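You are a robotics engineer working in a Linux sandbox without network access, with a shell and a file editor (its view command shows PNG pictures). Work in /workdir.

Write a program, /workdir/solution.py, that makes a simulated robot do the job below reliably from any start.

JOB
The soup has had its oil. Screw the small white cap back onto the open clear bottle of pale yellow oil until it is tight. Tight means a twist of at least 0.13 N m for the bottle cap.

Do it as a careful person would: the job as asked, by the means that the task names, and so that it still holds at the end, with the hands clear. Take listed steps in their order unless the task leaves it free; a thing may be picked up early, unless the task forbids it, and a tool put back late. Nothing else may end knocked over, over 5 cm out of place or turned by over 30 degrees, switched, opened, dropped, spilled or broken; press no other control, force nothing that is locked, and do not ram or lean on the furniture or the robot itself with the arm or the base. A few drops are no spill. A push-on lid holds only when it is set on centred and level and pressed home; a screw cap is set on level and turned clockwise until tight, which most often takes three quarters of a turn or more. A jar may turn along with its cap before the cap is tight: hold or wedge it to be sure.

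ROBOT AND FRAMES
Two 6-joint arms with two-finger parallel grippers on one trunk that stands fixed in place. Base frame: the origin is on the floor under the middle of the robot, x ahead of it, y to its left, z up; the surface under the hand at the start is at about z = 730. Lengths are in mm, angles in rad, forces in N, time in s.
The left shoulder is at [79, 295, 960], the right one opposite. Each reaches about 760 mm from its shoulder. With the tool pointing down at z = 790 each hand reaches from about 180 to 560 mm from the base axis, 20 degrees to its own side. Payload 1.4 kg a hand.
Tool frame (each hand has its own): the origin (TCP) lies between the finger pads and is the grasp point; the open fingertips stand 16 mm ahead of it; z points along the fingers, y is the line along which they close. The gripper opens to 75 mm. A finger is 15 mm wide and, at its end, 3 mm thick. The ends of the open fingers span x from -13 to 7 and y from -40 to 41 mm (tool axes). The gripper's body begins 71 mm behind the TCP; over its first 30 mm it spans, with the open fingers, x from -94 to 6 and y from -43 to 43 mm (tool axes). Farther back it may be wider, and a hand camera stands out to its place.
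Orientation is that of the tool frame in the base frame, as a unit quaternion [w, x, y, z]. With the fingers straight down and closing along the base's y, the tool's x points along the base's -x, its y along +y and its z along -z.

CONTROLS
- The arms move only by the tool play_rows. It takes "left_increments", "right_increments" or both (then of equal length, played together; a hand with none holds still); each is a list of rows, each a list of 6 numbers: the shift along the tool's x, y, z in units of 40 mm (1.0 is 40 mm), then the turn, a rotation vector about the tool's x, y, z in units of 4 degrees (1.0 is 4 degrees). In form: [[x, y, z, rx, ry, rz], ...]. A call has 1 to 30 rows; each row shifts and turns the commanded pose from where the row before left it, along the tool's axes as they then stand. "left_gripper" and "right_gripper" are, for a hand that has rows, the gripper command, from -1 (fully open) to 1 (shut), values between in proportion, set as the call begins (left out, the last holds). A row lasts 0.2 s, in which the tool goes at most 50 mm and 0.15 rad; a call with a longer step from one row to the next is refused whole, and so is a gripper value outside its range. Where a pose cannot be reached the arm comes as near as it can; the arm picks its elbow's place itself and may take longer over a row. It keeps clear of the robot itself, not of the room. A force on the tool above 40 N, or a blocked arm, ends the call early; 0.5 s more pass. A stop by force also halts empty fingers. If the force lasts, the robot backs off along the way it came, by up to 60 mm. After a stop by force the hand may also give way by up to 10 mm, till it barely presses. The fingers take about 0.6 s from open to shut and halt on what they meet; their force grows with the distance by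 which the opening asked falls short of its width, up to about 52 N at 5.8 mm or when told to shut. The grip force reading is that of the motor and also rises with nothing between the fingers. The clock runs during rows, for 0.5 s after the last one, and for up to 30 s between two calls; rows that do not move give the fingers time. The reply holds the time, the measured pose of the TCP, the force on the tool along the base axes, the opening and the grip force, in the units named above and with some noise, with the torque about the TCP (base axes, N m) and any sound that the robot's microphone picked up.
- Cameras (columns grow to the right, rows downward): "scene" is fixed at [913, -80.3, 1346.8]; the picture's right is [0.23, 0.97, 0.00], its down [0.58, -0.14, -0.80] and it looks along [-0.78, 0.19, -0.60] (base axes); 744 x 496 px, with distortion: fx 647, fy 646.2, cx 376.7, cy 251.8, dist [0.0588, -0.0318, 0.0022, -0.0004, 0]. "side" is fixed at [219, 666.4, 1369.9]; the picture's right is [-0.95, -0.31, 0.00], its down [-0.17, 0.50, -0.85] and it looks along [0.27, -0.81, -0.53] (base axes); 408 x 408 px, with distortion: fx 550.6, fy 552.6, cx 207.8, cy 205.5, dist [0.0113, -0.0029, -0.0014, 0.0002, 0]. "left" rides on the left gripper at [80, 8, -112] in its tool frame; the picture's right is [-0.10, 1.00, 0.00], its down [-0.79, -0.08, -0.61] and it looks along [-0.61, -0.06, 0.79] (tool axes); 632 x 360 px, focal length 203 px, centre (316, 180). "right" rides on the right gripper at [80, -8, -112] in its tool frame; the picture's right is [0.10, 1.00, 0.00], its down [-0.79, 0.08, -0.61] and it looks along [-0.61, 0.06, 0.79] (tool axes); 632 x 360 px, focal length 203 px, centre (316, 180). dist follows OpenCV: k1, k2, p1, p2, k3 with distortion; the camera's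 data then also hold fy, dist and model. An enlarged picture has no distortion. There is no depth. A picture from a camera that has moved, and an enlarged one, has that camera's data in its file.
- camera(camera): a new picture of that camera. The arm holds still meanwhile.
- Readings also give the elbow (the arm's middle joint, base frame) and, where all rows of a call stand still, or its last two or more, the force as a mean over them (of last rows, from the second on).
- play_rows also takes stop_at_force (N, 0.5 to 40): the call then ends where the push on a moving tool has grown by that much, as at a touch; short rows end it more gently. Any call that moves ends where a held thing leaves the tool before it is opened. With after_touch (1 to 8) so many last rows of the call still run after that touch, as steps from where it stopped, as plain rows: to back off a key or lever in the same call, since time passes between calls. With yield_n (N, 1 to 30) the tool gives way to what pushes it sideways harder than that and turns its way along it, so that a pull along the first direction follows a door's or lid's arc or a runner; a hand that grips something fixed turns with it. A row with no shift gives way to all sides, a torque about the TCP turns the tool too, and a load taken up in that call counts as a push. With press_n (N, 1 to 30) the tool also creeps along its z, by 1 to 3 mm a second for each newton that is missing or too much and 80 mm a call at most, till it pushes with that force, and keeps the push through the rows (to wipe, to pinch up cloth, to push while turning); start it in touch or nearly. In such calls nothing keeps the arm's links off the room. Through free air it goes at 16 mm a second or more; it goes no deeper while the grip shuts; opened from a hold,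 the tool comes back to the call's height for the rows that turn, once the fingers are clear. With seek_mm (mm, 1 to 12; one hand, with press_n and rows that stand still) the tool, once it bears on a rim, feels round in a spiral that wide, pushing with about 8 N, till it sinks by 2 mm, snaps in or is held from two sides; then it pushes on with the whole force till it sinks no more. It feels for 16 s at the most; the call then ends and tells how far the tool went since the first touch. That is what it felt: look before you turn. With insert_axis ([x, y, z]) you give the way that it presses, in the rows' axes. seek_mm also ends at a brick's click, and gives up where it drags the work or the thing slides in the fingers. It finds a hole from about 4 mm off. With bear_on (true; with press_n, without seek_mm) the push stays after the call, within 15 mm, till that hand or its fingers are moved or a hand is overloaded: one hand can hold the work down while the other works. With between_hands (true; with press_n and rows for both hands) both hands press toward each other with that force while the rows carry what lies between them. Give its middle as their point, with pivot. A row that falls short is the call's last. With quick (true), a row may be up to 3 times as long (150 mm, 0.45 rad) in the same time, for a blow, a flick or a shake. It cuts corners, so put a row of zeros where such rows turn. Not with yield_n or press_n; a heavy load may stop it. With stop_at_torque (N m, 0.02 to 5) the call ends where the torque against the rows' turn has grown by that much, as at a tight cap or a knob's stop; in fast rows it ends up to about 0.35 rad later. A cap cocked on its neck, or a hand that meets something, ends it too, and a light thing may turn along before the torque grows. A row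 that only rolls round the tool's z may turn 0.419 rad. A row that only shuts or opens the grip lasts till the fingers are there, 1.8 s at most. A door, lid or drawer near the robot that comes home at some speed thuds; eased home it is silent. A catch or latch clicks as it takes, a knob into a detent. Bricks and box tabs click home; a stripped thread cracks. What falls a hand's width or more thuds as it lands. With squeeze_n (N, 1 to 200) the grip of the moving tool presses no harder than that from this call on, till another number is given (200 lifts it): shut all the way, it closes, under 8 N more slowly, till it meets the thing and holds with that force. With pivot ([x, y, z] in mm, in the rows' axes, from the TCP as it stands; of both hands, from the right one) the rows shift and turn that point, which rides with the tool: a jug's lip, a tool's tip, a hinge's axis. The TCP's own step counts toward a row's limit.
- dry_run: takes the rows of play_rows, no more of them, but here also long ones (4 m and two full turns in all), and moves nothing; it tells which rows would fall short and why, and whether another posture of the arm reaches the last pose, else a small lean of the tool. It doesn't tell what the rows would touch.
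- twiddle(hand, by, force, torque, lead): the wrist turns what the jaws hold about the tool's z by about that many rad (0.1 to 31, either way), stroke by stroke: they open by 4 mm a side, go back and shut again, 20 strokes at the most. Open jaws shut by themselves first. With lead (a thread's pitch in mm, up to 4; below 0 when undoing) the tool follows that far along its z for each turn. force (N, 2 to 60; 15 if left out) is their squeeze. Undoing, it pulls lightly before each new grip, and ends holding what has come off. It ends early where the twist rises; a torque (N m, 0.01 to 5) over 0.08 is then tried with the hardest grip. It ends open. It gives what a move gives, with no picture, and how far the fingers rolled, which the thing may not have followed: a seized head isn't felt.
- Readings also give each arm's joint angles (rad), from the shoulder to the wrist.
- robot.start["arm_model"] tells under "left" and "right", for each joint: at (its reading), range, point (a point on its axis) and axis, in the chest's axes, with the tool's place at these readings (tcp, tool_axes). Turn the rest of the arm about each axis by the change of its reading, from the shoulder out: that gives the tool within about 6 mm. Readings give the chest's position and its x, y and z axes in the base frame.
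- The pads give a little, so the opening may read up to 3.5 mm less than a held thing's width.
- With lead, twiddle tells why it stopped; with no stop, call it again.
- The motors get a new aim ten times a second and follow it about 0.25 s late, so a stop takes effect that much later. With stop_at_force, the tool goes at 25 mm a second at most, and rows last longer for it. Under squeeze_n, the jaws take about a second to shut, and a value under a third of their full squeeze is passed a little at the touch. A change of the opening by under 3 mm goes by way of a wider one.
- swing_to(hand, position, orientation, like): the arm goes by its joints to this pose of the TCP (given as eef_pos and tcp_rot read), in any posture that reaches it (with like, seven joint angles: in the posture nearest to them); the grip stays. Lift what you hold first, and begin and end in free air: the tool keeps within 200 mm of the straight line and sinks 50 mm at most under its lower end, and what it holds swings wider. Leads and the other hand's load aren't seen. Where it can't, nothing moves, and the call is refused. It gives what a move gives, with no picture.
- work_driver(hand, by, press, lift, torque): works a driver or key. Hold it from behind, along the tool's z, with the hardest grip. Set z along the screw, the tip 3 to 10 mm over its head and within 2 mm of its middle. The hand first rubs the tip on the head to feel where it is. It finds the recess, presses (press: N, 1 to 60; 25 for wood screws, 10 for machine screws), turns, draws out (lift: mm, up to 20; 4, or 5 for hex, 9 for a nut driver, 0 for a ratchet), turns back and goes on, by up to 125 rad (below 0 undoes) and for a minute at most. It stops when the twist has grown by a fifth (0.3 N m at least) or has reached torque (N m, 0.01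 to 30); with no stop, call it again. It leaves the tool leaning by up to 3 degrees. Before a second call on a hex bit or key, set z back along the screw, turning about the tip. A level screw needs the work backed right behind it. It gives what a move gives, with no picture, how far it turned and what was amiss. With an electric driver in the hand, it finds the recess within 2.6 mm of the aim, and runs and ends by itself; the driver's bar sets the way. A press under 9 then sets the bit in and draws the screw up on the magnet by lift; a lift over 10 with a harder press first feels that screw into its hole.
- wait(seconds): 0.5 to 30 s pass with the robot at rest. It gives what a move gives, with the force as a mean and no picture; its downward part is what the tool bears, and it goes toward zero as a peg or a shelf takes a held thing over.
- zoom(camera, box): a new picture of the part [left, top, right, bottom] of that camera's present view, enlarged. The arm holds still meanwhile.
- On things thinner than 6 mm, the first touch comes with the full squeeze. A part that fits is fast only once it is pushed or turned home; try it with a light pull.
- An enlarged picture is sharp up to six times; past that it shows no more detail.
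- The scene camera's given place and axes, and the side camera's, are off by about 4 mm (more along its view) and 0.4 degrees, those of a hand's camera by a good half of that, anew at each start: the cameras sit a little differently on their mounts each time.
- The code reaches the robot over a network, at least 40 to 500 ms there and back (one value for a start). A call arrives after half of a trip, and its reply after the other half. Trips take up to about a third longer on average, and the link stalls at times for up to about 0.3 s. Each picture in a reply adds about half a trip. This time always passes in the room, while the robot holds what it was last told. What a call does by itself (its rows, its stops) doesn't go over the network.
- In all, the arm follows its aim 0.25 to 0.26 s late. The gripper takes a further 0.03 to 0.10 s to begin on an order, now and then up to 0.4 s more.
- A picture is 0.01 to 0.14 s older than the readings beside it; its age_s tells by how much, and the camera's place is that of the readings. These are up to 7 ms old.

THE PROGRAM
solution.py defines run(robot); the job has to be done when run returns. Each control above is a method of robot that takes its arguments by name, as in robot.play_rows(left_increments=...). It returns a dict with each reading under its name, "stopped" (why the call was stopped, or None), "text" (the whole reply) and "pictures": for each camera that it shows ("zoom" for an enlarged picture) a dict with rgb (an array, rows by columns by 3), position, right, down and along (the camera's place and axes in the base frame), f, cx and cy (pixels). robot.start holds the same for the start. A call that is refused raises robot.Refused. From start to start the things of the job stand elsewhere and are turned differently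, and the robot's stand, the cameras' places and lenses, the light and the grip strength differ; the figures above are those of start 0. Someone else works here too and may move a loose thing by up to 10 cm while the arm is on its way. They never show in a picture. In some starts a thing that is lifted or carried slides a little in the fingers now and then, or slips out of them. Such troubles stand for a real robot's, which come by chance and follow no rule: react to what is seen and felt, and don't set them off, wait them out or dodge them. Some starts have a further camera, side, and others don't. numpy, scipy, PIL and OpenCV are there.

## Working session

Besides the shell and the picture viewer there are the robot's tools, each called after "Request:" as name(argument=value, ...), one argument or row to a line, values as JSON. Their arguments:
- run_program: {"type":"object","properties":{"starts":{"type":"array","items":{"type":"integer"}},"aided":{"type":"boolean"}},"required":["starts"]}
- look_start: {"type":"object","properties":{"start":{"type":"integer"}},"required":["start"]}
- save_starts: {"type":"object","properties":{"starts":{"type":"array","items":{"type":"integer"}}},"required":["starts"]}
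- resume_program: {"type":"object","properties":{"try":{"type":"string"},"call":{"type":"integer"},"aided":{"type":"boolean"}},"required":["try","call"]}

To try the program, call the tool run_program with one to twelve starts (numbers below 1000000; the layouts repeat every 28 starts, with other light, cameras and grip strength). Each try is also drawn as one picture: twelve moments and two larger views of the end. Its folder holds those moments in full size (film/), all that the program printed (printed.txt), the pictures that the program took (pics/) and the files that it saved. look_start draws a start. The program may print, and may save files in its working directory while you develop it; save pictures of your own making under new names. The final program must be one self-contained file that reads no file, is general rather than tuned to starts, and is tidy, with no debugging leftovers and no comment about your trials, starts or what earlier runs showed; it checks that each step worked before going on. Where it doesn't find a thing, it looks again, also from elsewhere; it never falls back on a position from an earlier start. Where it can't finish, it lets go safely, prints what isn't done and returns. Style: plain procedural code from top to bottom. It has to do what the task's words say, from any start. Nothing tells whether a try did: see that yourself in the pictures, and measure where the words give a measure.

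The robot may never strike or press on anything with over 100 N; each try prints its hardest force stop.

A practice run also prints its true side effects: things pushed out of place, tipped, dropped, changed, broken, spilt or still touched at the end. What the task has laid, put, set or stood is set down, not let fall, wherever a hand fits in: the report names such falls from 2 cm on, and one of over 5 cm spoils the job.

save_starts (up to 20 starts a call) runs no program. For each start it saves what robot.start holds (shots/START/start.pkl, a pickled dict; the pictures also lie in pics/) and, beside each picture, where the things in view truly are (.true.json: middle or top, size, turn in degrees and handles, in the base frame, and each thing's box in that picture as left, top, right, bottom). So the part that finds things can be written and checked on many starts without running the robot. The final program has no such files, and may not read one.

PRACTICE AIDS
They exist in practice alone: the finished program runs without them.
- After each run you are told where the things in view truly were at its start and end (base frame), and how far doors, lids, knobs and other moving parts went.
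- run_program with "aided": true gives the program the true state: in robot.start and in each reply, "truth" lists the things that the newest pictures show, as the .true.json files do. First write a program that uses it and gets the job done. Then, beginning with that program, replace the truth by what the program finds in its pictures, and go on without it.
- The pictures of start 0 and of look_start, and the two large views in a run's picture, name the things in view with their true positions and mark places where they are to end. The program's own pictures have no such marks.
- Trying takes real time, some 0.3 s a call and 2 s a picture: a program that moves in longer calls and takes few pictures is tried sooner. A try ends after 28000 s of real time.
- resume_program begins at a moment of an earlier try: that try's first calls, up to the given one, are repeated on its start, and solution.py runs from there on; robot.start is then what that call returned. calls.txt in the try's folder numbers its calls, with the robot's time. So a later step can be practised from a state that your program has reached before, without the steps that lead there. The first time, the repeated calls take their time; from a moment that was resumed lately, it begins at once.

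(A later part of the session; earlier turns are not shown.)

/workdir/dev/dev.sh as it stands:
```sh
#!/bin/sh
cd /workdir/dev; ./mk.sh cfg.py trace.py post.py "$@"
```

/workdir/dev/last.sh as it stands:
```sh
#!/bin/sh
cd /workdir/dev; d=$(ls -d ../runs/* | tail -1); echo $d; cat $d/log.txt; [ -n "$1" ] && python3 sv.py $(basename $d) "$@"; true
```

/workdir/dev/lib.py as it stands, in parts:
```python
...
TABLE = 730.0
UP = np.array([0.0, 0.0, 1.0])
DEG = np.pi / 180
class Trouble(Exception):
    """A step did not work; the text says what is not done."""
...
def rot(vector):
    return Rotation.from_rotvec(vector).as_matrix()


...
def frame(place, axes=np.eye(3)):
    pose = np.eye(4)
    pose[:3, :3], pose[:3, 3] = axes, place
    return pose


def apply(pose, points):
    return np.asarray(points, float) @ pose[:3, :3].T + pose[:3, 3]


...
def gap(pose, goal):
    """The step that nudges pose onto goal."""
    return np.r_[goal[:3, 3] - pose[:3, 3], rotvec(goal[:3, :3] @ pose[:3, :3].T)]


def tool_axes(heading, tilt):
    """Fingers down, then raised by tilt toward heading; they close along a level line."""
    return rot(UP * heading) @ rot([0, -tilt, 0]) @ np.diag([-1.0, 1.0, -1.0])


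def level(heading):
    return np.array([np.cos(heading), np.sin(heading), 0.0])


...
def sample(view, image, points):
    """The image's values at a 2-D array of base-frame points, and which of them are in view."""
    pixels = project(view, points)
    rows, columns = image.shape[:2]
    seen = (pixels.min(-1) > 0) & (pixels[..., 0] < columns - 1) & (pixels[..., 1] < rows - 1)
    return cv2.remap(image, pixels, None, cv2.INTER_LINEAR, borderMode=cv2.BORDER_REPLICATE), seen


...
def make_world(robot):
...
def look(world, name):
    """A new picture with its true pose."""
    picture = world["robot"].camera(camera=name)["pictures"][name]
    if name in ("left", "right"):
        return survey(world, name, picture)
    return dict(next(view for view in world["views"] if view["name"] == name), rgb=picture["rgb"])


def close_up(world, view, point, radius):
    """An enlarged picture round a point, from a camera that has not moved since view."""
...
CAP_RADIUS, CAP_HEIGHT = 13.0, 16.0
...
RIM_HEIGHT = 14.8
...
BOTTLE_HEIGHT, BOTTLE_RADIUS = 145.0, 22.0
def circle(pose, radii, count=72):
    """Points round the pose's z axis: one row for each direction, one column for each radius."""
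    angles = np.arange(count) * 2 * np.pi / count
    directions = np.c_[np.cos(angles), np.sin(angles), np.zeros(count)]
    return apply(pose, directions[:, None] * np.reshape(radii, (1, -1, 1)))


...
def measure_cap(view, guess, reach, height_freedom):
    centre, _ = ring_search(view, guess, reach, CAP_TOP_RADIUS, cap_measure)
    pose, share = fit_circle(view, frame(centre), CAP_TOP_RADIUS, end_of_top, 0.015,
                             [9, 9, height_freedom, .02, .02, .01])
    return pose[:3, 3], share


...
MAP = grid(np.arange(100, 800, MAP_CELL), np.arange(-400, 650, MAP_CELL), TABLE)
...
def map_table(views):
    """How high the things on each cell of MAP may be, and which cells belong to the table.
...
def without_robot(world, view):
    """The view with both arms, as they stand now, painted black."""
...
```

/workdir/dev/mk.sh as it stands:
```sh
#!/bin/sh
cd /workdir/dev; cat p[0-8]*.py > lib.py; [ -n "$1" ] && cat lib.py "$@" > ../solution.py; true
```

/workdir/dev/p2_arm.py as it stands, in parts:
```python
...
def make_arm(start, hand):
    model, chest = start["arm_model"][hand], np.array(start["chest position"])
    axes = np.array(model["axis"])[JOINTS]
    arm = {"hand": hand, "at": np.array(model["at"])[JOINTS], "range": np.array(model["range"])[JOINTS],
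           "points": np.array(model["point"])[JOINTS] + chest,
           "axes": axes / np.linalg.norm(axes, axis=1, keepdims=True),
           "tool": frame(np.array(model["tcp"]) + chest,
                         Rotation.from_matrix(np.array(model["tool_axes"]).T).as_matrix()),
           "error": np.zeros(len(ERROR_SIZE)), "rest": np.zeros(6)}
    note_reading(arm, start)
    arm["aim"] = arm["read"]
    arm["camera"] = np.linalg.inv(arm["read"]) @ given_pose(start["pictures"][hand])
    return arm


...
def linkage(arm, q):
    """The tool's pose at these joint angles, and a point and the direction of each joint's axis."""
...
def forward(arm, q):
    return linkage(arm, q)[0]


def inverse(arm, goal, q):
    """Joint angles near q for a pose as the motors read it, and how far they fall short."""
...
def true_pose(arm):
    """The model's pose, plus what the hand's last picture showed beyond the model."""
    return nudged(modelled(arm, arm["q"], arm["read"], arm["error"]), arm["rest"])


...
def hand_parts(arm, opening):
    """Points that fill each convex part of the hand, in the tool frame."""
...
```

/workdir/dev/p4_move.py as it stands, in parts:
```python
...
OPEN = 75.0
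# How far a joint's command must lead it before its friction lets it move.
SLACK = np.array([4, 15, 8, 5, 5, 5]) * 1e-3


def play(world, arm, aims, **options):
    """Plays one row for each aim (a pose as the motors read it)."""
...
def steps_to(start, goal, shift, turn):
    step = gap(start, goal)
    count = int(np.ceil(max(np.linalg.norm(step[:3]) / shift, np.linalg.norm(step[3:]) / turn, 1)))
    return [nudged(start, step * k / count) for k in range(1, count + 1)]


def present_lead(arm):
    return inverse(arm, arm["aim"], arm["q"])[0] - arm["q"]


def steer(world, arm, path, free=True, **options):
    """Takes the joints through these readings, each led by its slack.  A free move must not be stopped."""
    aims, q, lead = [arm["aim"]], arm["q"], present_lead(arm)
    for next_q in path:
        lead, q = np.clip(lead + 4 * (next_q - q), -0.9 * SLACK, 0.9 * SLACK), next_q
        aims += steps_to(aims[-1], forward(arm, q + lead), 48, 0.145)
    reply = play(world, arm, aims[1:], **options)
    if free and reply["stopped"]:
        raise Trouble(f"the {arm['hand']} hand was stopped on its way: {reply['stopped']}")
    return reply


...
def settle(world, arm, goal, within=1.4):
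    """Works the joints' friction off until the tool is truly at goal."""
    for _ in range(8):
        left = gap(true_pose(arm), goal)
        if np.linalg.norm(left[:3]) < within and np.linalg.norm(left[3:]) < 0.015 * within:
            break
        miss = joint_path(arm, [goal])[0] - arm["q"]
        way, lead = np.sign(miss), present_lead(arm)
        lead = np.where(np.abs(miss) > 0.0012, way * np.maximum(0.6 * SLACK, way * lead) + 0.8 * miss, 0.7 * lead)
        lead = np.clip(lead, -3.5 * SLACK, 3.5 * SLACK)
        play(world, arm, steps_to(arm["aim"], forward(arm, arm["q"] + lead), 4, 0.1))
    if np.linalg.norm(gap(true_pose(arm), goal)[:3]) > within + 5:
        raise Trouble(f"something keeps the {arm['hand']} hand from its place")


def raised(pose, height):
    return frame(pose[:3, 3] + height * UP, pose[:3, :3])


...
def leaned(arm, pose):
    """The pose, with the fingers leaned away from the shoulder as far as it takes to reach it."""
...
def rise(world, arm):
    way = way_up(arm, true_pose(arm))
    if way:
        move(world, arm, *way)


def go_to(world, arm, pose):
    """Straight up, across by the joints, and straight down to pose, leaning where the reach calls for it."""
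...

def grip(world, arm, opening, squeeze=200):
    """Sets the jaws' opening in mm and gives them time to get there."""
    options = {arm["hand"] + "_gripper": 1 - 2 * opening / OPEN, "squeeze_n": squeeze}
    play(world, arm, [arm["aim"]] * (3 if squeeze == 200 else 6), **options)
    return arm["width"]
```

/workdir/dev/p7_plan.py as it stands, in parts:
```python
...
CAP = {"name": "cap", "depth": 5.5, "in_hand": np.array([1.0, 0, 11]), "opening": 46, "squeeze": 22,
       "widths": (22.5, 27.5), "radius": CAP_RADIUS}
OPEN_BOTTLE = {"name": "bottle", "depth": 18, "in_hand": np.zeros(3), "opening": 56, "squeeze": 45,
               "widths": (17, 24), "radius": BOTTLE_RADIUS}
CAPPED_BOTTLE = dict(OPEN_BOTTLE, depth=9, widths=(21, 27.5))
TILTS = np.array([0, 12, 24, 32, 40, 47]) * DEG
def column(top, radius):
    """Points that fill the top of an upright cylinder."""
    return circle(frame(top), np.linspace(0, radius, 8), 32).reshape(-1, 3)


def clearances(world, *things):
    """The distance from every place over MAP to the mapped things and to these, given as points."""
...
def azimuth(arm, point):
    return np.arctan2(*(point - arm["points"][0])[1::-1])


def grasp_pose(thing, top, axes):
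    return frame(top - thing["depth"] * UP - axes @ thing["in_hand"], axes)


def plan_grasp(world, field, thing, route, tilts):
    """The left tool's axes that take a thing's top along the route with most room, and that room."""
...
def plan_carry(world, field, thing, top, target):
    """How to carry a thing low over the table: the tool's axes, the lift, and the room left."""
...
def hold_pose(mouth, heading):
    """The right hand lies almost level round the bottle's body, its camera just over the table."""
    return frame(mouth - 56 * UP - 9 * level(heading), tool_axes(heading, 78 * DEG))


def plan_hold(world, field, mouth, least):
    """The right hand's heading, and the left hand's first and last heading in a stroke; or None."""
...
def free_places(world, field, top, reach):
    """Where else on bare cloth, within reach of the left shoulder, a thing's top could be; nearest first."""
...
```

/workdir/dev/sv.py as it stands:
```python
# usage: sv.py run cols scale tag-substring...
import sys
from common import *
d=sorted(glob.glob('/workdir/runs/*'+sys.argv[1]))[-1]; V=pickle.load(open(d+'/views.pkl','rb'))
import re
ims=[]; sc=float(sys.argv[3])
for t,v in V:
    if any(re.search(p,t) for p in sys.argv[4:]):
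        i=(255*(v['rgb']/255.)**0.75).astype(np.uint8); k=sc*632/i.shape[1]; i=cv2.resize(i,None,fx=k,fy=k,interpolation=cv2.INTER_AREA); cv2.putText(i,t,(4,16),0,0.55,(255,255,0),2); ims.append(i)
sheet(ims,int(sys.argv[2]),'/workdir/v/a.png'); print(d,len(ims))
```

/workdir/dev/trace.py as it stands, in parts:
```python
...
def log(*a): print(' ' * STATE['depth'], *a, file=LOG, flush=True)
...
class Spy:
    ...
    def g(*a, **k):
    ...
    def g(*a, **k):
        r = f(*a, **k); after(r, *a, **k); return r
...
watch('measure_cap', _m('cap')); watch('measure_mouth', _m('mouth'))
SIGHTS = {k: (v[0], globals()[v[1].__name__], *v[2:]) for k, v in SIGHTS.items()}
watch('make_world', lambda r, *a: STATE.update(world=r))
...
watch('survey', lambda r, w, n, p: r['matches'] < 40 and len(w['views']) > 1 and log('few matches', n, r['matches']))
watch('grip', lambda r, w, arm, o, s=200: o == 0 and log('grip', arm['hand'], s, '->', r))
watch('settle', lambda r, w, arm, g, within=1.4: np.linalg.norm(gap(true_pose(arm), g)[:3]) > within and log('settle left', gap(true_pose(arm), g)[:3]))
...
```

```bash
cd /workdir/dev; ./last.sh
```

```text
../runs/024_start27
 5 off [-1.7 -0.4 -3.1] lead [ -6.   0.  18. -15.  -1. -11.] F [0.5, -0.4, 1.5] []
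 2 off [-3.4  0.1 -5.5] lead [ -7. -18.  13.  -7.  -3. -15.] F [3.5, -0.5, -1.2] []
 3 off [-1.5  1.  -4.6] lead [ -5. -24.  -9.   1.  -3. -15.] F [-1.7, -0.9, -1.2] []
 2 off [ 0.8 -1.5 -1. ] lead [ -2. -28.  -0.   1.  -2. -12.] F [2.3, 0.1, -2.6] []
 1 off [ 0.1 -0.4  2.1] lead [ -3. -23.   5.  -3.  -6.  -5.] F [6.2, -0.6, -1.4] []
 5 off [-1.  -0.3 -1.8] lead [ -3.   6.   1.   1.  -5. -12.] F [-4.0, 1.5, 2.6] []
 3 off [ 1.8 -1.3  1.6] lead [ -4. -10.   7.  -2.  -6. -11.] F [7.2, -1.3, -1.8] []
 1 off [ 0.5 -0.8 -0.8] lead [ -6. -13.   8.  -1.  -7. -13.] F [6.6, -0.8, -0.1] []
 2 off [ 0.3 -0.6 -1. ] lead [ -5. -15.  10.  -4.  -7. -12.] F [3.8, -0.8, 0.2] []
 6 off [-1.5 -0.1 -1.5] lead [ -4. -14.   4.  -5.  -3.  -9.] F [2.3, -0.7, -1.1] ['left_gripper', 'squeeze_n']
 3 off [-1.1 -0.5 -1.6] lead [ -5. -11.   0.   1.  -5. -10.] F [0.9, -0.4, -0.2] ['left_gripper', 'squeeze_n']
 2 off [-1.  -0.8 44. ] lead [ -5. -25.  -2.   3.  -3. -11.] F [-0.4, 0.1, -2.0] []

 5 off [-1.6 -0.2 -4. ] lead [-4.  6.  4. -1. -4. -9.] F [1.9, -0.3, 0.9] []
 4 off [-1.2 -0.8 -1.7] lead [ -4. -16.   4.  -6.  -2. -12.] F [-3.8, -0.3, -0.6] []
 1 off [ 1.1 -0.6 -1.6] lead [ -4. -24.  15.  -7.  -2. -10.] F [10.9, -2.4, -0.2] []
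 1 off [-0.1 -1.4 -1.8] lead [ -5. -30.  19.  -9.  -2.  -2.] F [7.4, -2.1, -1.4] []
 1 off [-2.2 -0.2 -1.2] lead [ -5. -24.   4.  -2.  -1.  -9.] F [-1.1, -0.2, -0.2] []
 3 off [-0.5 -1.  -1.6] lead [ -5.   3.   1.   1.  -3. -14.] F [-10.0, 2.5, 0.8] []
 2 off [ 0.5 -0.5 -0.6] lead [ -6. -13.  12.  -2.  -4. -10.] F [3.8, -1.1, -0.4] []
 2 off [ 0.5 -0.4 -0.7] lead [ -6. -13.  11.  -2.  -4. -12.] F [2.6, -0.9, 0.0] []
 6 off [-1.4  0.1 -2.4] lead [ -5. -11.  -0.   4.  -2. -11.] F [-1.1, 0.3, -1.2] ['left_gripper', 'squeeze_n']
 3 off [-1.7  0.1 -1.6] lead [ -5. -11.   2.  -0.  -2. -11.] F [-3.5, 0.8, -0.8] ['left_gripper', 'squeeze_n']
 2 off [-0.6 -0.5 43.9] lead [ -6. -30.   6.  -3.   0.  -9.] F [-2.5, 0.4, -2.7] []

 5 off [-1.1 -0.6 -3.2] lead [ -5.   1.  16. -10.  -5.  -9.] F [-3.8, 1.1, 2.3] []
 2 off [-2.   0.3 -4.5] lead [ -5. -18.  15. -10.  -4. -10.] F [4.9, -1.8, -0.7] []
 1 off [-2.2  0.1 -4.2] lead [ -4. -26.  15.  -7.  -3. -13.] F [4.6, -0.6, -2.1] []
 2 off [-2.9 -0.5 -3.5] lead [ -5. -30.   6.  -4.  -2.  -9.] F [1.8, -0.7, -1.0] []
 2 off [ 1.8 -0.6  1.5] lead [ -5. -27.   0.  -1.  -1.  -2.] F [-0.2, 0.2, -1.5] []
 6 off [ 0.1 -0.5 -0.5] lead [ -5.   5.   9.   1.  -4. -14.] F [-0.9, 0.5, 1.5] []
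 2 off [ 0.  -0.5 -0.6] lead [ -5.   5.   8.   1.  -4. -14.] F [-0.5, -0.1, 0.6] []
 6 off [-2.6  0.2 -4.8] lead [-4. -6.  9. -3. -3. -9.] F [2.4, -1.0, 0.9] ['left_gripper', 'squeeze_n']
 3 off [-3.8  0.6 -4.9] lead [ -4.  -7.   9.  -8.  -2. -11.] F [-5.1, 2.2, 0.8] ['left_gripper', 'squeeze_n']
 3 off [ 0.1 -0.7 44.4] lead [ -5. -31.   9.  -4.  -5. -12.] F [-2.5, 1.0, -1.9] []

 5 off [-1.8  0.3 -2.7] lead [ -4.   4.  12. -11.  -7. -11.] F [-3.6, 1.5, 1.7] []
 3 off [-0.6 -0.7 -4.4] lead [ -4. -16.   9.  -2.  -6. -13.] F [10.0, -2.1, -2.4] []
 2 off [-1.  -0.4 -1.9] lead [ -5. -19.  -4.   1.  -4. -10.] F [-1.3, 1.5, -0.7] []
 1 off [ 0.6 -0.4 -0.7] lead [ -5. -24.   5.  -2.  -5.  -4.] F [5.8, -1.9, -1.3] []
 2 off [ 0.4 -0.5 -0.8] lead [ -5. -23.   3.  -1.  -5.  -5.] F [2.2, -0.8, -1.4] []
 6 off [ 1.1 -1.7  0.8] lead [ -7. -22.   9.  -6.  -6. -10.] F [1.0, 0.0, -0.7] ['left_gripper', 'squeeze_n']
 3 off [ 1.2 -1.6  2. ] lead [ -7. -21.  11.  -9.  -6. -10.] F [-1.6, 0.9, -0.8] ['left_gripper', 'squeeze_n']
 2 off [-0.6 -0.8 43.7] lead [ -6. -28.   1.   2.  -5. -11.] F [-0.5, -0.4, -2.0] []

 5 off [-1.7 -1.  -3.2] lead [ -6.   6.   6.  -4.  -6. -13.] F [2.2, -0.3, 1.9] []
 3 off [-0.8  0.4 -1.7] lead [ -4. -10.   2.  -1.  -2. -14.] F [3.3, -1.2, -0.8] []
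 2 off [-0.1 -2.  -0.1] lead [ -3. -15.   5.  -5.  -3. -12.] F [-4.6, 1.1, -0.6] []
 1 off [ 0.6 -1.4  0.3] lead [ -5. -19.  14. -10.  -5.  -8.] F [8.0, -1.8, -2.2] []
 1 off [ 0.2 -0.6 -1. ] lead [ -6. -22.  16.  -9.  -6.  -8.] F [5.4, -1.5, -0.3] []
 2 off [ 0.1 -0.6 -1.1] lead [ -6. -22.  15.  -9.  -6.  -8.] F [4.0, -0.8, -0.4] []
 6 off [-0.7 -1.  -1.2] lead [ -7. -21.  13.  -9.  -6. -11.] F [-1.2, -0.2, -0.5] ['left_gripper', 'squeeze_n']
 3 off [-0.5 -0.9 -1.2] lead [ -7. -22.  15. -10.  -6. -11.] F [1.0, 0.5, -1.1] ['left_gripper', 'squeeze_n']
 2 off [ 0.1 -1.1 44.5] lead [ -5. -26.   1.   4.  -4.  -9.] F [-1.3, 0.0, -1.8] []

 end 52 171.4 real 236
```

```bash
cd /workdir/dev; python3 - <<'E'
s=open('p2_arm.py').read()
s=s.replace('"rest": np.zeros(6)}','"rest": np.zeros(6), "bears": 0.0}')
open('p2_arm.py','w').write(s)
s=open('p4_move.py').read()
s=s.replace('''SLACK = np.array([4, 15, 8, 5, 5, 5]) * 1e-3
''','''SLACK = np.array([4, 15, 8, 5, 5, 5]) * 1e-3
STIFFNESS = np.array([80, 80, 80, 10, 10, 10]) * 1e3  # N mm per rad
''')
a,b=s.index('def present_lead('),s.index('def steer(')
s=s[:a]+'''def sag(arm, q):
    """How far each joint gives under the upward force that the hand is to bear."""
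    pose, points, axes = linkage(arm, q)
    return np.cross(axes, pose[:3, 3] - points)[:, 2] * arm["bears"] / STIFFNESS


def aim_for(arm, q, lead=0):
    return forward(arm, q + sag(arm, q) + lead)


def present_lead(arm):
    return inverse(arm, arm["aim"], arm["q"])[0] - arm["q"] - sag(arm, arm["q"])


'''+s[b:]
s=s.replace('forward(arm, q + lead), 48','aim_for(arm, q, lead), 48')
s=s.replace('''        lead = np.clip(lead, -3.5 * SLACK, 3.5 * SLACK)
        play(world, arm, steps_to(arm["aim"], forward(arm, arm["q"] + lead), 4, 0.1))''','''        play(world, arm, steps_to(arm["aim"], aim_for(arm, arm["q"], np.clip(lead, -0.05, 0.05)), 4, 0.1))''')
a=s.index('def grip(')
s=s[:a]+'''def grip(world, arm, opening, squeeze=200):
    """Sets the jaws' opening in mm and gives them time to get there, with the arm relaxed where it stands."""
    options = {arm["hand"] + "_gripper": 1 - 2 * opening / OPEN, "squeeze_n": squeeze}
    aims = steps_to(arm["aim"], aim_for(arm, arm["q"]), 40, 0.14)
    play(world, arm, aims + aims[-1:] * (2 if squeeze == 200 else 5), **options)
    return arm["width"]


'''
open('p4_move.py','w').write(s)
s=open('p7_plan.py').read()
s=s.replace('"radius": CAP_RADIUS}','"radius": CAP_RADIUS, "weight": 0.0, "sight": "cap"}').replace('"radius": BOTTLE_RADIUS}','"radius": BOTTLE_RADIUS, "weight": 1.2, "sight": "mouth"}').replace('depth=9, widths=(21, 27.5))','depth=9, widths=(21, 27.5), sight="capped")')
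open('p7_plan.py','w').write(s)
E
cat > p8_job.py <<'E'
# ---------------------------------------------------------------- finding the bottle and the cap

PARKED = {"left": frame([370, 310, 990], tool_axes(-10 * DEG, 0)), "right": frame([330, -340, 1000], tool_axes(0, 0))}
LOOKOUTS = [frame([480, 200, 970], tool_axes(30 * DEG, 10 * DEG)), frame([410, 70, 990], tool_axes(-60 * DEG, 0)),
            frame([560, 60, 990], tool_axes(-20 * DEG, 20 * DEG)), frame([480, -30, 1000], tool_axes(-40 * DEG, 20 * DEG)),
            frame([340, 160, 1000], tool_axes(-70 * DEG, 15 * DEG)), frame([560, 260, 990], tool_axes(0, 20 * DEG))]
# For each thing to be seen: how it is measured, its height over the table, the least share of its circle.
SIGHTS = {"mouth": (measure_mouth, BOTTLE_HEIGHT, 0.45), "cap": (measure_cap, RIM_HEIGHT, 0.5),
          "capped": (measure_cap, BOTTLE_HEIGHT + 3, 0.3)}


def fixed_views(world):
    return [without_robot(world, look(world, name)) for name in world["cameras"][:-2]]


def locate(world, sight, guess, reach=20, view=None):
    """The bottle's mouth or the cap's rim near guess, by the left camera; None if it is not there."""
    measure, height, least = SIGHTS[sight]
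    guess = np.r_[guess[:2], TABLE + height]
    point, share = measure(close_up(world, view or look(world, "left"), guess, reach + 30), guess, reach, 0.7)
    return point if share >= least else None


def find(world, sight, views):
    """Searches the whole table, from one lookout after another; adds the pictures to views."""
    for pose in np.roll(LOOKOUTS, -1 if sight == "mouth" else 0, axis=0):
        go_to(world, world["left"], pose)
        view = look(world, "left")
        views.append(without_robot(world, view))
        for guess in (likely_mouths if sight == "mouth" else likely_caps)(views[-5:])[:3]:
            point = locate(world, sight, guess, 15, view)
            if point is not None:
                return point
    raise Trouble("the open bottle is nowhere to be seen" if sight == "mouth" else "the cap is nowhere to be seen")


def look_round(world, views):
    """Finds the bottle and the cap, and maps everything else."""
    left, right = world["left"], world["right"]
    go_to(world, left, PARKED["left"])
    for pose in (frame([390, -130, 990], tool_axes(80 * DEG, 0)), PARKED["right"]):
        go_to(world, right, pose)
        views.append(without_robot(world, look(world, "right")))
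    views += fixed_views(world)
    world["cap"] = find(world, "cap", views)
    world["mouth"] = find(world, "mouth", views)
    world["tops"], world["table"] = map_table(views)
    for top, radius in ((world["mouth"], 36), (world["cap"], 28)):
        world["tops"][np.linalg.norm((MAP - top)[..., :2], axis=2) < radius] = 0


def look_down_on_mouth(world, heading):
    go_to(world, world["left"], frame(world["mouth"] + 72 * UP, tool_axes(heading, 0)))
    mouth = locate(world, "mouth", world["mouth"])
    if mouth is None:
        raise Trouble("the bottle is not where it was")
    world["mouth"] = mouth


# ---------------------------------------------------------------- taking and carrying

def still_held(world, thing):
    return thing["widths"][0] < world["left"]["width"] < thing["widths"][1]


def close_on(world, thing, pose):
    """Shuts the left hand at pose; where it has drifted meanwhile, it takes a new grip."""
    arm = world["left"]
    for last in (False, False, True):
        settle(world, arm, pose)
        if thing is not CAP:
            grip(world, arm, 0, 10)
        grip(world, arm, 0, thing["squeeze"])
        if not still_held(world, thing):
            raise Trouble(f"the left hand missed the {thing['name']}")
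        drift = (np.linalg.inv(pose) @ true_pose(arm))[:3, 3]
        if last or np.all(np.abs(drift) < [3.5, 6, 2.8]):
            return
        grip(world, arm, thing["opening"])


def take(world, thing, top, axes):
    """Takes a thing with the left hand, after a last look from close by; returns its top."""
    arm = world["left"]
    grip(world, arm, thing["opening"])
    go_to(world, arm, raised(grasp_pose(thing, top, axes), 48))
    top = locate(world, thing["sight"], top)
    if top is None:
        raise Trouble(f"the {thing['name']} is not where it was")
    pose = grasp_pose(thing, top, axes)
    move(world, arm, leaned(arm, raised(pose, 30)), raised(pose, 8), shift=10)
    move(world, arm, pose, shift=4)
    close_on(world, thing, pose)
    world["load"] = {"thing": thing, "from": true_pose(arm), "lift": 0}
    return top


def carry(world, goal, lift):
    """Carries the left hand's load level and low to goal, sets it down and lets go."""
    arm, load = world["left"], world["load"]
    load["lift"], arm["bears"] = lift, load["thing"]["weight"]
    over = frame(np.r_[true_pose(arm)[:2, 3], goal[2, 3] + lift], goal[:3, :3])
    move(world, arm, over, shift=8)
    settle(world, arm, over, 4)
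    move(world, arm, raised(goal, lift), shift=14)
    set_down(world, goal)


def set_down(world, goal):
    arm = world["left"]
    move(world, arm, raised(goal, 2), shift=5, free=False)
    arm["bears"] = 0.0
    for depth in (2, 6, 10):
        move(world, arm, raised(goal, -depth), shift=3, free=False)
        if true_pose(arm)[2, 3] < goal[2, 3] + 1.5:
            break
    thing = world.pop("load")["thing"]
    held = still_held(world, thing)
    grip(world, arm, thing["opening"])
    if not held:
        raise Trouble(f"the {thing['name']} slipped out of the fingers")


def shift_thing(world, thing, top, target, axes, lift):
    top = take(world, thing, top, axes)
    if thing is OPEN_BOTTLE:
        world.setdefault("home", top)
    carry(world, frame(np.r_[(target - top)[:2], 0]) @ world["load"]["from"], lift)


def free_left_hand(world):
    """Puts a load that is still held back where it came from, opens the hand and lifts it."""
    arm, load = world["left"], world.get("load")
    if load and still_held(world, load["thing"]):
        if load["lift"]:
            carry(world, load["from"], load["lift"])
        else:
            go_to(world, arm, raised(load["from"], 14))
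            set_down(world, load["from"])
    world.pop("load", None)
    arm["bears"] = 0.0
    if arm["width"] < 39:
        grip(world, arm, CAP["opening"])
    rise(world, arm)


# ---------------------------------------------------------------- holding the bottle

def bring_bottle_near(world, field):
    """Stands the bottle where both hands can work on it."""
    mouth = world["mouth"]
    for place in free_places(world, field, mouth, 435):
        if np.linalg.norm((place - world["cap"])[:2]) > 110 and plan_hold(world, field, place, 20):
            axes, lift, space = plan_carry(world, field, OPEN_BOTTLE, mouth, place)
            if space > -8:
                shift_thing(world, OPEN_BOTTLE, mouth, place, axes, lift)
                world["mouth"] = place
                return
    raise Trouble("there is no place where both hands reach the bottle")


def bottle_picture(world):
    """The scene camera's picture of the bottle's body."""
    view = look(world, "scene")
    across, down = np.meshgrid(np.arange(-16, 16.0), np.arange(70, 140.0))
    points = world["mouth"] + across[..., None] * view["pose"][:3, 0] - down[..., None] * UP
    return sample(view, np.log(view["rgb"].astype(np.float32) + 15), points)[0]


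def hold_bottle(world):
    left, right = world["left"], world["right"]
    field = clearances(world, column(world["cap"], CAP_RADIUS))
    if not plan_hold(world, field, world["mouth"], 10):
        bring_bottle_near(world, field)
    look_down_on_mouth(world, azimuth(left, world["mouth"]))
    plan = plan_hold(world, field, world["mouth"], 5)
    if not plan:
        raise Trouble("the right hand has no room to hold the bottle")
    before, pose = bottle_picture(world), hold_pose(world["mouth"], plan["heading"])
    go_to(world, left, PARKED["left"])
    go_to(world, right, frame(pose[:3, 3] + 150 * UP - 40 * level(plan["heading"]), tool_axes(plan["heading"], 45 * DEG)))
    look(world, "right")
    for height in (180, 90):
        move(world, right, raised(pose, height))
        if cv2.matchTemplate(bottle_picture(world), before, cv2.TM_CCOEFF_NORMED).item() < 0.6:
            raise Trouble("the bottle is not where it was")
    move(world, right, raised(pose, 12), shift=15)
    move(world, right, pose, shift=5)
    settle(world, right, pose, 2)
    grip(world, right, 0, 10)
    if not 30 < grip(world, right, 0) < 46:
        raise Trouble("the right hand missed the bottle")
    world["stroke"] = plan["stroke"]
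    look_down_on_mouth(world, plan["stroke"][0])


def free_right_hand(world):
    right = world["right"]
    if right["width"] < OPEN - 5:
        grip(world, right, OPEN - 25)
        grip(world, right, OPEN)
    go_to(world, right, PARKED["right"])


# ---------------------------------------------------------------- putting the cap on

TIGHT = 0.3  # N m as the wrist reads it, its own friction included


def fetch_cap(world):
    """Takes the cap from straight above; one that lies too far for that is first brought nearer."""
    right, cap = world["right"], world["cap"]
    holder = apply(true_pose(right), hand_parts(right, right["width"])).reshape(-1, 3)
    field = clearances(world, column(world["mouth"], BOTTLE_RADIUS), holder)
    axes, space = plan_grasp(world, field, CAP, [cap], [0])
    if space < 12:
        for place in free_places(world, field, cap, 470):
            axes, space = plan_grasp(world, field, CAP, [place], [0])
            if space > 18:
                tilted, lift, space = plan_carry(world, field, CAP, cap, place)
                if space > 2:
                    shift_thing(world, CAP, cap, place, tilted, lift)
                    cap = world["cap"] = place
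                    break
        else:
            raise Trouble("the left hand has no room to take the cap")
    world["cap"] = take(world, CAP, cap, axes)


def cap_in_hand(world, view, expected):
    """The middle of the cap's rim in the left tool's frame."""
    arm = world["left"]
    guess = apply(true_pose(arm), expected)
    point, share = measure_cap(close_up(world, view, guess, 30), guess, 6, 1.0)
    rim = apply(np.linalg.inv(true_pose(arm)), point)
    if share < 0.3 or np.any(np.abs(rim - [1, 0, 5.5]) > [6, 4, 5]):
        raise Trouble("the cap has shifted in the fingers")
    return rim


def press_home(world, rim):
    """Feels the held cap down onto the neck; returns where its rim then is, or None if it stays on top."""
    arm = world["left"]
    if not play(world, arm, [aim_for(arm, arm["q"])] * 3, press_n=8, seek_mm=5)["stopped"]:
        # Only a stop tells where the push has left the commanded pose.
        play(world, arm, [raised(arm["aim"], -depth) for depth in range(1, 16)], stop_at_force=0.5)
    if not still_held(world, CAP):
        raise Trouble("the cap slipped out of the fingers")
    seated = apply(true_pose(arm), rim)
    return seated if seated[2] - world["mouth"][2] < 10 and np.linalg.norm((seated - world["mouth"])[:2]) < 8 else None


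def seat_cap(world):
    """Sets the cap level on the neck; returns where its rim then is."""
    arm, axes = world["left"], tool_axes(world["stroke"][0], 0)
    rim = apply(np.linalg.inv(true_pose(arm)), world["cap"]) * [1, 0, 1]
    rim = cap_in_hand(world, look(world, "left"), rim)
    for _ in range(3):
        go_to(world, arm, frame(world["mouth"] + 56 * UP - axes @ rim, axes))
        view = look(world, "left")
        rim = cap_in_hand(world, view, rim)
        mouth = locate(world, "mouth", world["mouth"], 8, view)
        if mouth is not None:
            world["mouth"] = mouth
        over = frame(world["mouth"] + (CAP_HEIGHT + 4) * UP - axes @ rim, axes)
        move(world, arm, over, shift=8)
        settle(world, arm, over)
        seated = press_home(world, rim)
        if seated is not None:
            return seated
    raise Trouble("the cap does not go onto the neck")


def stroke(world, rim, angle, step):
    """Turns the held cap clockwise, pushing lightly; returns how far, and whether it was then tight."""
    arm, start, turn = world["left"], true_pose(world["left"]), 0.0
    arm["bears"] = -3.0
    while turn < angle:
        turn = min(turn + step, angle)
        reply = move(world, arm, frame(rim) @ frame(0, rot(-turn * UP)) @ frame(-rim) @ start, turn=0.06, free=False)
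        twist = reply["left_moment"][2]
        if twist > TIGHT or reply["stopped"]:
            break
        if twist > 0.45 * TIGHT:
            step = 3 * DEG
    arm["bears"] = 0.0
    return turn, twist > TIGHT


def tighten(world, rim):
    """Turns the cap, stroke by stroke, till the wrist feels it tight; returns the whole turn."""
    arm, (first, last), turned = world["left"], world["stroke"], 0.0
    for _ in range(16):
        grip(world, arm, 0, 28)
        if not still_held(world, CAP):
            raise Trouble("the cap is not between the fingers")
        turn, tight = stroke(world, rim, first - last, (16 if turned < 150 * DEG else 8) * DEG)
        turned += turn
        world.pop("load", None)
        grip(world, arm, 40)
        if tight:
            return turned
        again = grasp_pose(CAP, rim - 2 * UP, tool_axes(first, 0))
        move(world, arm, again)
        settle(world, arm, again, 2)
    raise Trouble("the cap turns and turns without getting tight")


def screw_cap_on(world):
    fetch_cap(world)
    rim = seat_cap(world)
    tighten(world, rim)
    rise(world, world["left"])
    world["top"] = rim - 3 * UP


def put_bottle_back(world):
    top = world["top"]
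    home = np.r_[world["home"][:2], top[2]]
    axes, lift, _ = plan_carry(world, clearances(world), CAPPED_BOTTLE, top, home)
    if axes is None:
        raise Trouble("the bottle is not back in its place")
    shift_thing(world, CAPPED_BOTTLE, top, home, axes, lift)
    rise(world, world["left"])


# ---------------------------------------------------------------- the job

def insist(world, step, recover):
    """Does a step; after each trouble it recovers and tries again, a few times."""
    for last in (False, False, False, True):
        try:
            return step(world)
        except Trouble as trouble:
            if last:
                raise
            print("Trying again:", trouble)
            free_left_hand(world)
            recover(world)


def start_over(world):
    free_right_hand(world)
    look_round(world, [])


def find_cap_again(world):
    go_to(world, world["left"], PARKED["left"])
    world["cap"] = find(world, "cap", fixed_views(world))


def run(robot):
    world = make_world(robot)
    look_round(world, [without_robot(world, view) for view in world["views"]])
    insist(world, hold_bottle, start_over)
    insist(world, screw_cap_on, find_cap_again)
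    go_to(world, world["left"], PARKED["left"])
    free_right_hand(world)
    if "home" in world:
        put_bottle_back(world)
    go_to(world, world["left"], PARKED["left"])
E
python3 - <<'E'
s=open('/workdir/dev/trace.py').read()
s=s.replace("SIGHTS = {k: (v[0], globals()[v[1].__name__], *v[2:]) for k, v in SIGHTS.items()}","SIGHTS = {k: (globals()[v[0].__name__], *v[1:]) for k, v in SIGHTS.items()}")
open('/workdir/dev/trace.py','w').write(s)
E
cat > post.py <<'E'

_move = move
def move(world, arm, *g, **k):
    r = _move(world, arm, *g, **k)
    if k.get('turn') == 0.06: STATE['st'].append(f"{r['left_moment'][2]*100:.0f}/{-r['right_moment'][2]*100:.0f}")
    if arm['bears'] > 0: log('loaded off', gap(g[-1], true_pose(arm))[:3], 'F', r['left_force'], 'w', arm['width'])
    return r
_stroke = stroke
def stroke(w, rim, a, s):
    STATE['st'] = []; p = true_pose(w['left'])[:3, 3] - rim; r = _stroke(w, rim, a, s); l = STATE['robot'].last
    log(f'#{STATE["robot"].n} stroke {r[0] / DEG:.0f}', p, true_pose(w['left'])[:3, 3] - rim, 'w', l['left_grip_width'], l['right_grip_width'], *STATE['st']); return r
_bp = bottle_picture
def bottle_picture(w):
    r = _bp(w); STATE.setdefault('bp', []).append(r); n = [round(cv2.matchTemplate(r, b, cv2.TM_CCOEFF_NORMED).item(), 2) for b in STATE['bp'][-2:-1]]
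    if n and n[0] < .93: log('ncc', n)
    return r
E
sed -i "s/o == 0 and log('grip'/o == 0 and s != 28 and log('grip'/" trace.py; ./dev.sh
```

```text
(no output)
```

Request:
run_program(
  starts=[27,26,17,10],
)

```text
start 27: the program ran to its end; ended at 289 s after 136 calls; force stops 0; side effects: none; picture: runs/025_start27/film.png
truly, at the start (base frame, mm): almond oil bottle middle [404.0, 75.0, 802.0], turned -129.0 degrees; green pepper piece middle [489.0, -152.0, 824.0], turned 90.0 degrees; cabbage piece middle [505.0, -124.0, 825.0], turned 90.0 degrees; salt shaker middle [410.0, 370.0, 774.0], turned 100.0 degrees; tomato piece middle [484.0, -195.0, 821.0], turned 90.0 degrees; onion piece middle [521.0, -105.0, 823.0], turned 90.0 degrees; marrow piece middle [500.0, -173.0, 823.0], turned 90.0 degrees; cabbage piece middle [518.0, -150.0, 825.0], turned 90.0 degrees; onion piece middle [528.0, -130.0, 823.0], turned 90.0 degrees; bottle cap middle [452.0, -306.0, 867.0], turned 87.0 degrees; marrow piece middle [498.0, -231.0, 824.0], turned 90.0 degrees; marrow piece middle [536.0, -160.0, 825.0], turned 90.0 degrees; marrow piece middle [558.0, -92.0, 825.0], turned 90.0 degrees; tomato piece middle [528.0, -193.0, 820.0], turned 90.0 degrees; pumpkin piece middle [556.0, -112.0, 822.0], turned 90.0 degrees; tomato piece middle [551.0, -140.0, 822.0], turned 90.0 degrees
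truly, at the end (base frame, mm): almond oil bottle middle [403.0, 76.0, 802.0], turned -126.0 degrees; bottle cap middle [452.0, -306.0, 867.0], turned 87.0 degrees; salt shaker middle [410.0, 370.0, 774.0], turned 100.0 degrees; olive oil bottle middle [452.0, -306.0, 804.0], turned 87.0 degrees; pepper shaker middle [400.0, 450.0, 774.0], turned 70.0 degrees; marrow piece middle [498.0, -231.0, 824.0], turned 90.0 degrees; bottle cap middle [403.0, 76.0, 870.0], turned -83.0 degrees; marrow piece middle [516.0, -251.0, 825.0], turned 90.0 degrees; tomato piece middle [484.0, -195.0, 821.0], turned 90.0 degrees; onion piece middle [526.0, -228.0, 823.0], turned 90.0 degrees; marrow piece middle [500.0, -173.0, 823.0], turned 90.0 degrees; marrow piece middle [550.0, -246.0, 822.0], turned 90.0 degrees; green pepper piece middle [489.0, -152.0, 824.0], turned 90.0 degrees; cabbage piece middle [555.0, -228.0, 826.0], turned 90.0 degrees; tomato piece middle [528.0, -193.0, 820.0], turned 90.0 degrees; cabbage piece middle [518.0, -150.0, 825.0], turned 90.0 degrees

start 26: the program ran to its end; ended at 206 s after 89 calls; force stops 0; side effects: almond oil was pushed out of place; almond oil is still touched; picture: runs/025_start26/film.png
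truly, at the start (base frame, mm): almond oil bottle middle [568.0, -34.0, 805.0], turned 28.0 degrees; marrow piece middle [461.0, -191.0, 825.0], turned 90.0 degrees; green pepper piece middle [489.0, -152.0, 824.0], turned 90.0 degrees; bottle cap middle [453.0, -305.0, 867.0], turned 87.0 degrees; tomato piece middle [484.0, -194.0, 821.0], turned 90.0 degrees; cabbage piece middle [505.0, -124.0, 825.0], turned 90.0 degrees; marrow piece middle [500.0, -173.0, 823.0], turned 90.0 degrees; cabbage piece middle [518.0, -150.0, 825.0], turned 90.0 degrees; onion piece middle [521.0, -105.0, 823.0], turned 90.0 degrees; green pepper piece middle [520.0, -164.0, 825.0], turned 90.0 degrees; marrow piece middle [498.0, -231.0, 824.0], turned 90.0 degrees; salt shaker middle [410.0, 370.0, 774.0], turned 100.0 degrees; onion piece middle [528.0, -130.0, 823.0], turned 90.0 degrees; marrow piece middle [536.0, -160.0, 825.0], turned 90.0 degrees; tomato piece middle [528.0, -192.0, 820.0], turned 90.0 degrees; onion piece middle [526.0, -228.0, 823.0], turned 90.0 degrees
truly, at the end (base frame, mm): almond oil bottle middle [422.0, 59.0, 802.0], turned 35.0 degrees; bottle cap middle [590.0, 90.0, 738.0], turned 90.0 degrees; marrow piece middle [558.0, -92.0, 825.0], turned 90.0 degrees; onion piece middle [521.0, -105.0, 823.0], turned 90.0 degrees; cabbage piece middle [505.0, -124.0, 825.0], turned 90.0 degrees; pumpkin piece middle [556.0, -112.0, 822.0], turned 90.0 degrees; onion piece middle [528.0, -130.0, 823.0], turned 90.0 degrees; marrow piece middle [599.0, -121.0, 824.0], turned 90.0 degrees; green pepper piece middle [489.0, -152.0, 824.0], turned 90.0 degrees; cabbage piece middle [518.0, -150.0, 825.0], turned 90.0 degrees; marrow piece middle [593.0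, -140.0, 823.0], turned 90.0 degrees; tomato piece middle [551.0, -140.0, 822.0], turned 90.0 degrees; green pepper piece middle [520.0, -164.0, 825.0], turned 90.0 degrees; marrow piece middle [500.0, -173.0, 823.0], turned 90.0 degrees; green pepper piece middle [578.0, -144.0, 825.0], turned 90.0 degrees; bread slice middle [677.0, -123.0, 759.0]
Trying again: the cap is not where it was
Trying again: the cap is not where it was
Trying again: the cap is not where it was
CRASH   File "solution.py", line 988, in take
    raise Trouble(f"the {thing['name']} is not where it was")
<run_path>.Trouble: the cap is not where it was

start 17: the program ran to its end; ended at 301 s after 102 calls; force stops 0; side effects: none; picture: runs/025_start17/film.png
truly, at the start (base frame, mm): almond oil bottle middle [466.0, 131.0, 802.0], turned -33.0 degrees; green pepper piece middle [439.0, -102.0, 824.0], turned 90.0 degrees; onion piece middle [471.0, -55.0, 823.0], turned 90.0 degrees; salt shaker middle [360.0, 420.0, 774.0], turned 100.0 degrees; marrow piece middle [450.0, -123.0, 823.0], turned 90.0 degrees; tomato piece middle [434.0, -144.0, 821.0], turned 90.0 degrees; marrow piece middle [508.0, -42.0, 825.0], turned 90.0 degrees; pumpkin piece middle [506.0, -62.0, 822.0], turned 90.0 degrees; tomato piece middle [501.0, -90.0, 822.0], turned 90.0 degrees; marrow piece middle [448.0, -181.0, 824.0], turned 90.0 degrees; tomato piece middle [478.0, -142.0, 820.0], turned 90.0 degrees; bottle cap middle [403.0, -255.0, 867.0], turned 87.0 degrees; onion piece middle [476.0, -178.0, 823.0], turned 90.0 degrees; pepper shaker middle [350.0, 500.0, 774.0], turned 70.0 degrees; glass serving bowl middle [493.0, -122.0, 786.0], turned 90.0 degrees; tomato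 piece middle [517.0, -147.0, 824.0], turned 90.0 degrees
truly, at the end (base frame, mm): almond oil bottle middle [466.0, 131.0, 802.0], turned -33.0 degrees; marrow piece middle [508.0, -42.0, 825.0], turned 90.0 degrees; bottle cap middle [540.0, 140.0, 738.0], turned 90.0 degrees; onion piece middle [471.0, -55.0, 823.0], turned 90.0 degrees; pumpkin piece middle [506.0, -62.0, 822.0], turned 90.0 degrees; cabbage piece middle [455.0, -74.0, 825.0], turned 90.0 degrees; onion piece middle [478.0, -80.0, 823.0], turned 90.0 degrees; marrow piece middle [549.0, -71.0, 824.0], turned 90.0 degrees; tomato piece middle [501.0, -90.0, 822.0], turned 90.0 degrees; cabbage piece middle [468.0, -100.0, 825.0], turned 90.0 degrees; green pepper piece middle [439.0, -102.0, 824.0], turned 90.0 degrees; marrow piece middle [543.0, -90.0, 823.0], turned 90.0 degrees; salt shaker middle [360.0, 420.0, 774.0], turned 100.0 degrees; marrow piece middle [450.0, -123.0, 823.0], turned 90.0 degrees; tomato piece middle [536.0, -122.0, 821.0], turned 90.0 degrees; glass serving bowl middle [493.0, -122.0, 786.0], turned 90.0 degrees
Trying again: the bottle is not where it was
Trying again: the bottle is not where it was
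Trying again: the bottle is not where it was
CRASH  File "solution.py", line 1085, in hold_bottle
    raise Trouble("the bottle is not where it was")
<run_path>.Trouble: the bottle is not where it was

start 10: the program ran to its end; ended at 409 s after 207 calls; force stops 0; side effects: none; picture: runs/025_start10/film.png
truly, at the start (base frame, mm): almond oil bottle middle [350.0, -102.0, 802.0], turned 93.0 degrees; bottle cap middle [452.0, -306.0, 867.0], turned 87.0 degrees; marrow piece middle [461.0, -191.0, 825.0], turned 90.0 degrees; tomato piece middle [484.0, -195.0, 821.0], turned 90.0 degrees; marrow piece middle [498.0, -231.0, 824.0], turned 90.0 degrees; green pepper piece middle [489.0, -152.0, 824.0], turned 90.0 degrees; marrow piece middle [500.0, -173.0, 823.0], turned 90.0 degrees; olive oil bottle middle [452.0, -306.0, 804.0], turned 87.0 degrees; marrow piece middle [516.0, -251.0, 825.0], turned 90.0 degrees; cabbage piece middle [505.0, -124.0, 825.0], turned 90.0 degrees; cabbage piece middle [518.0, -150.0, 825.0], turned 90.0 degrees; onion piece middle [526.0, -228.0, 823.0], turned 90.0 degrees; tomato piece middle [528.0, -193.0, 820.0], turned 90.0 degrees; marrow piece middle [536.0, -160.0, 825.0], turned 90.0 degrees; onion piece middle [528.0, -130.0, 823.0], turned 90.0 degrees; onion piece middle [521.0, -105.0, 823.0], turned 90.0 degrees
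truly, at the end (base frame, mm): almond oil bottle middle [352.0, -90.0, 802.0], turned 81.0 degrees; bottle cap middle [452.0, -306.0, 867.0], turned 87.0 degrees; salt shaker middle [410.0, 370.0, 774.0], turned 100.0 degrees; olive oil bottle middle [452.0, -306.0, 804.0], turned 87.0 degrees; pepper shaker middle [400.0, 450.0, 774.0], turned 70.0 degrees; marrow piece middle [461.0, -191.0, 825.0], turned 90.0 degrees; marrow piece middle [498.0, -231.0, 824.0], turned 90.0 degrees; marrow piece middle [516.0, -251.0, 825.0], turned 90.0 degrees; tomato piece middle [484.0, -195.0, 821.0], turned 90.0 degrees; bottle cap middle [352.0, -90.0, 870.0], turned -129.0 degrees; onion piece middle [526.0, -228.0, 823.0], turned 90.0 degrees; marrow piece middle [500.0, -173.0, 823.0], turned 90.0 degrees; marrow piece middle [550.0, -246.0, 822.0], turned 90.0 degrees; green pepper piece middle [489.0, -152.0, 824.0], turned 90.0 degrees; cabbage piece middle [555.0, -228.0, 826.0], turned 90.0 degrees; tomato piece middle [528.0, -193.0, 820.0], turned 90.0 degrees
Trying again: the left hand missed the cap
```

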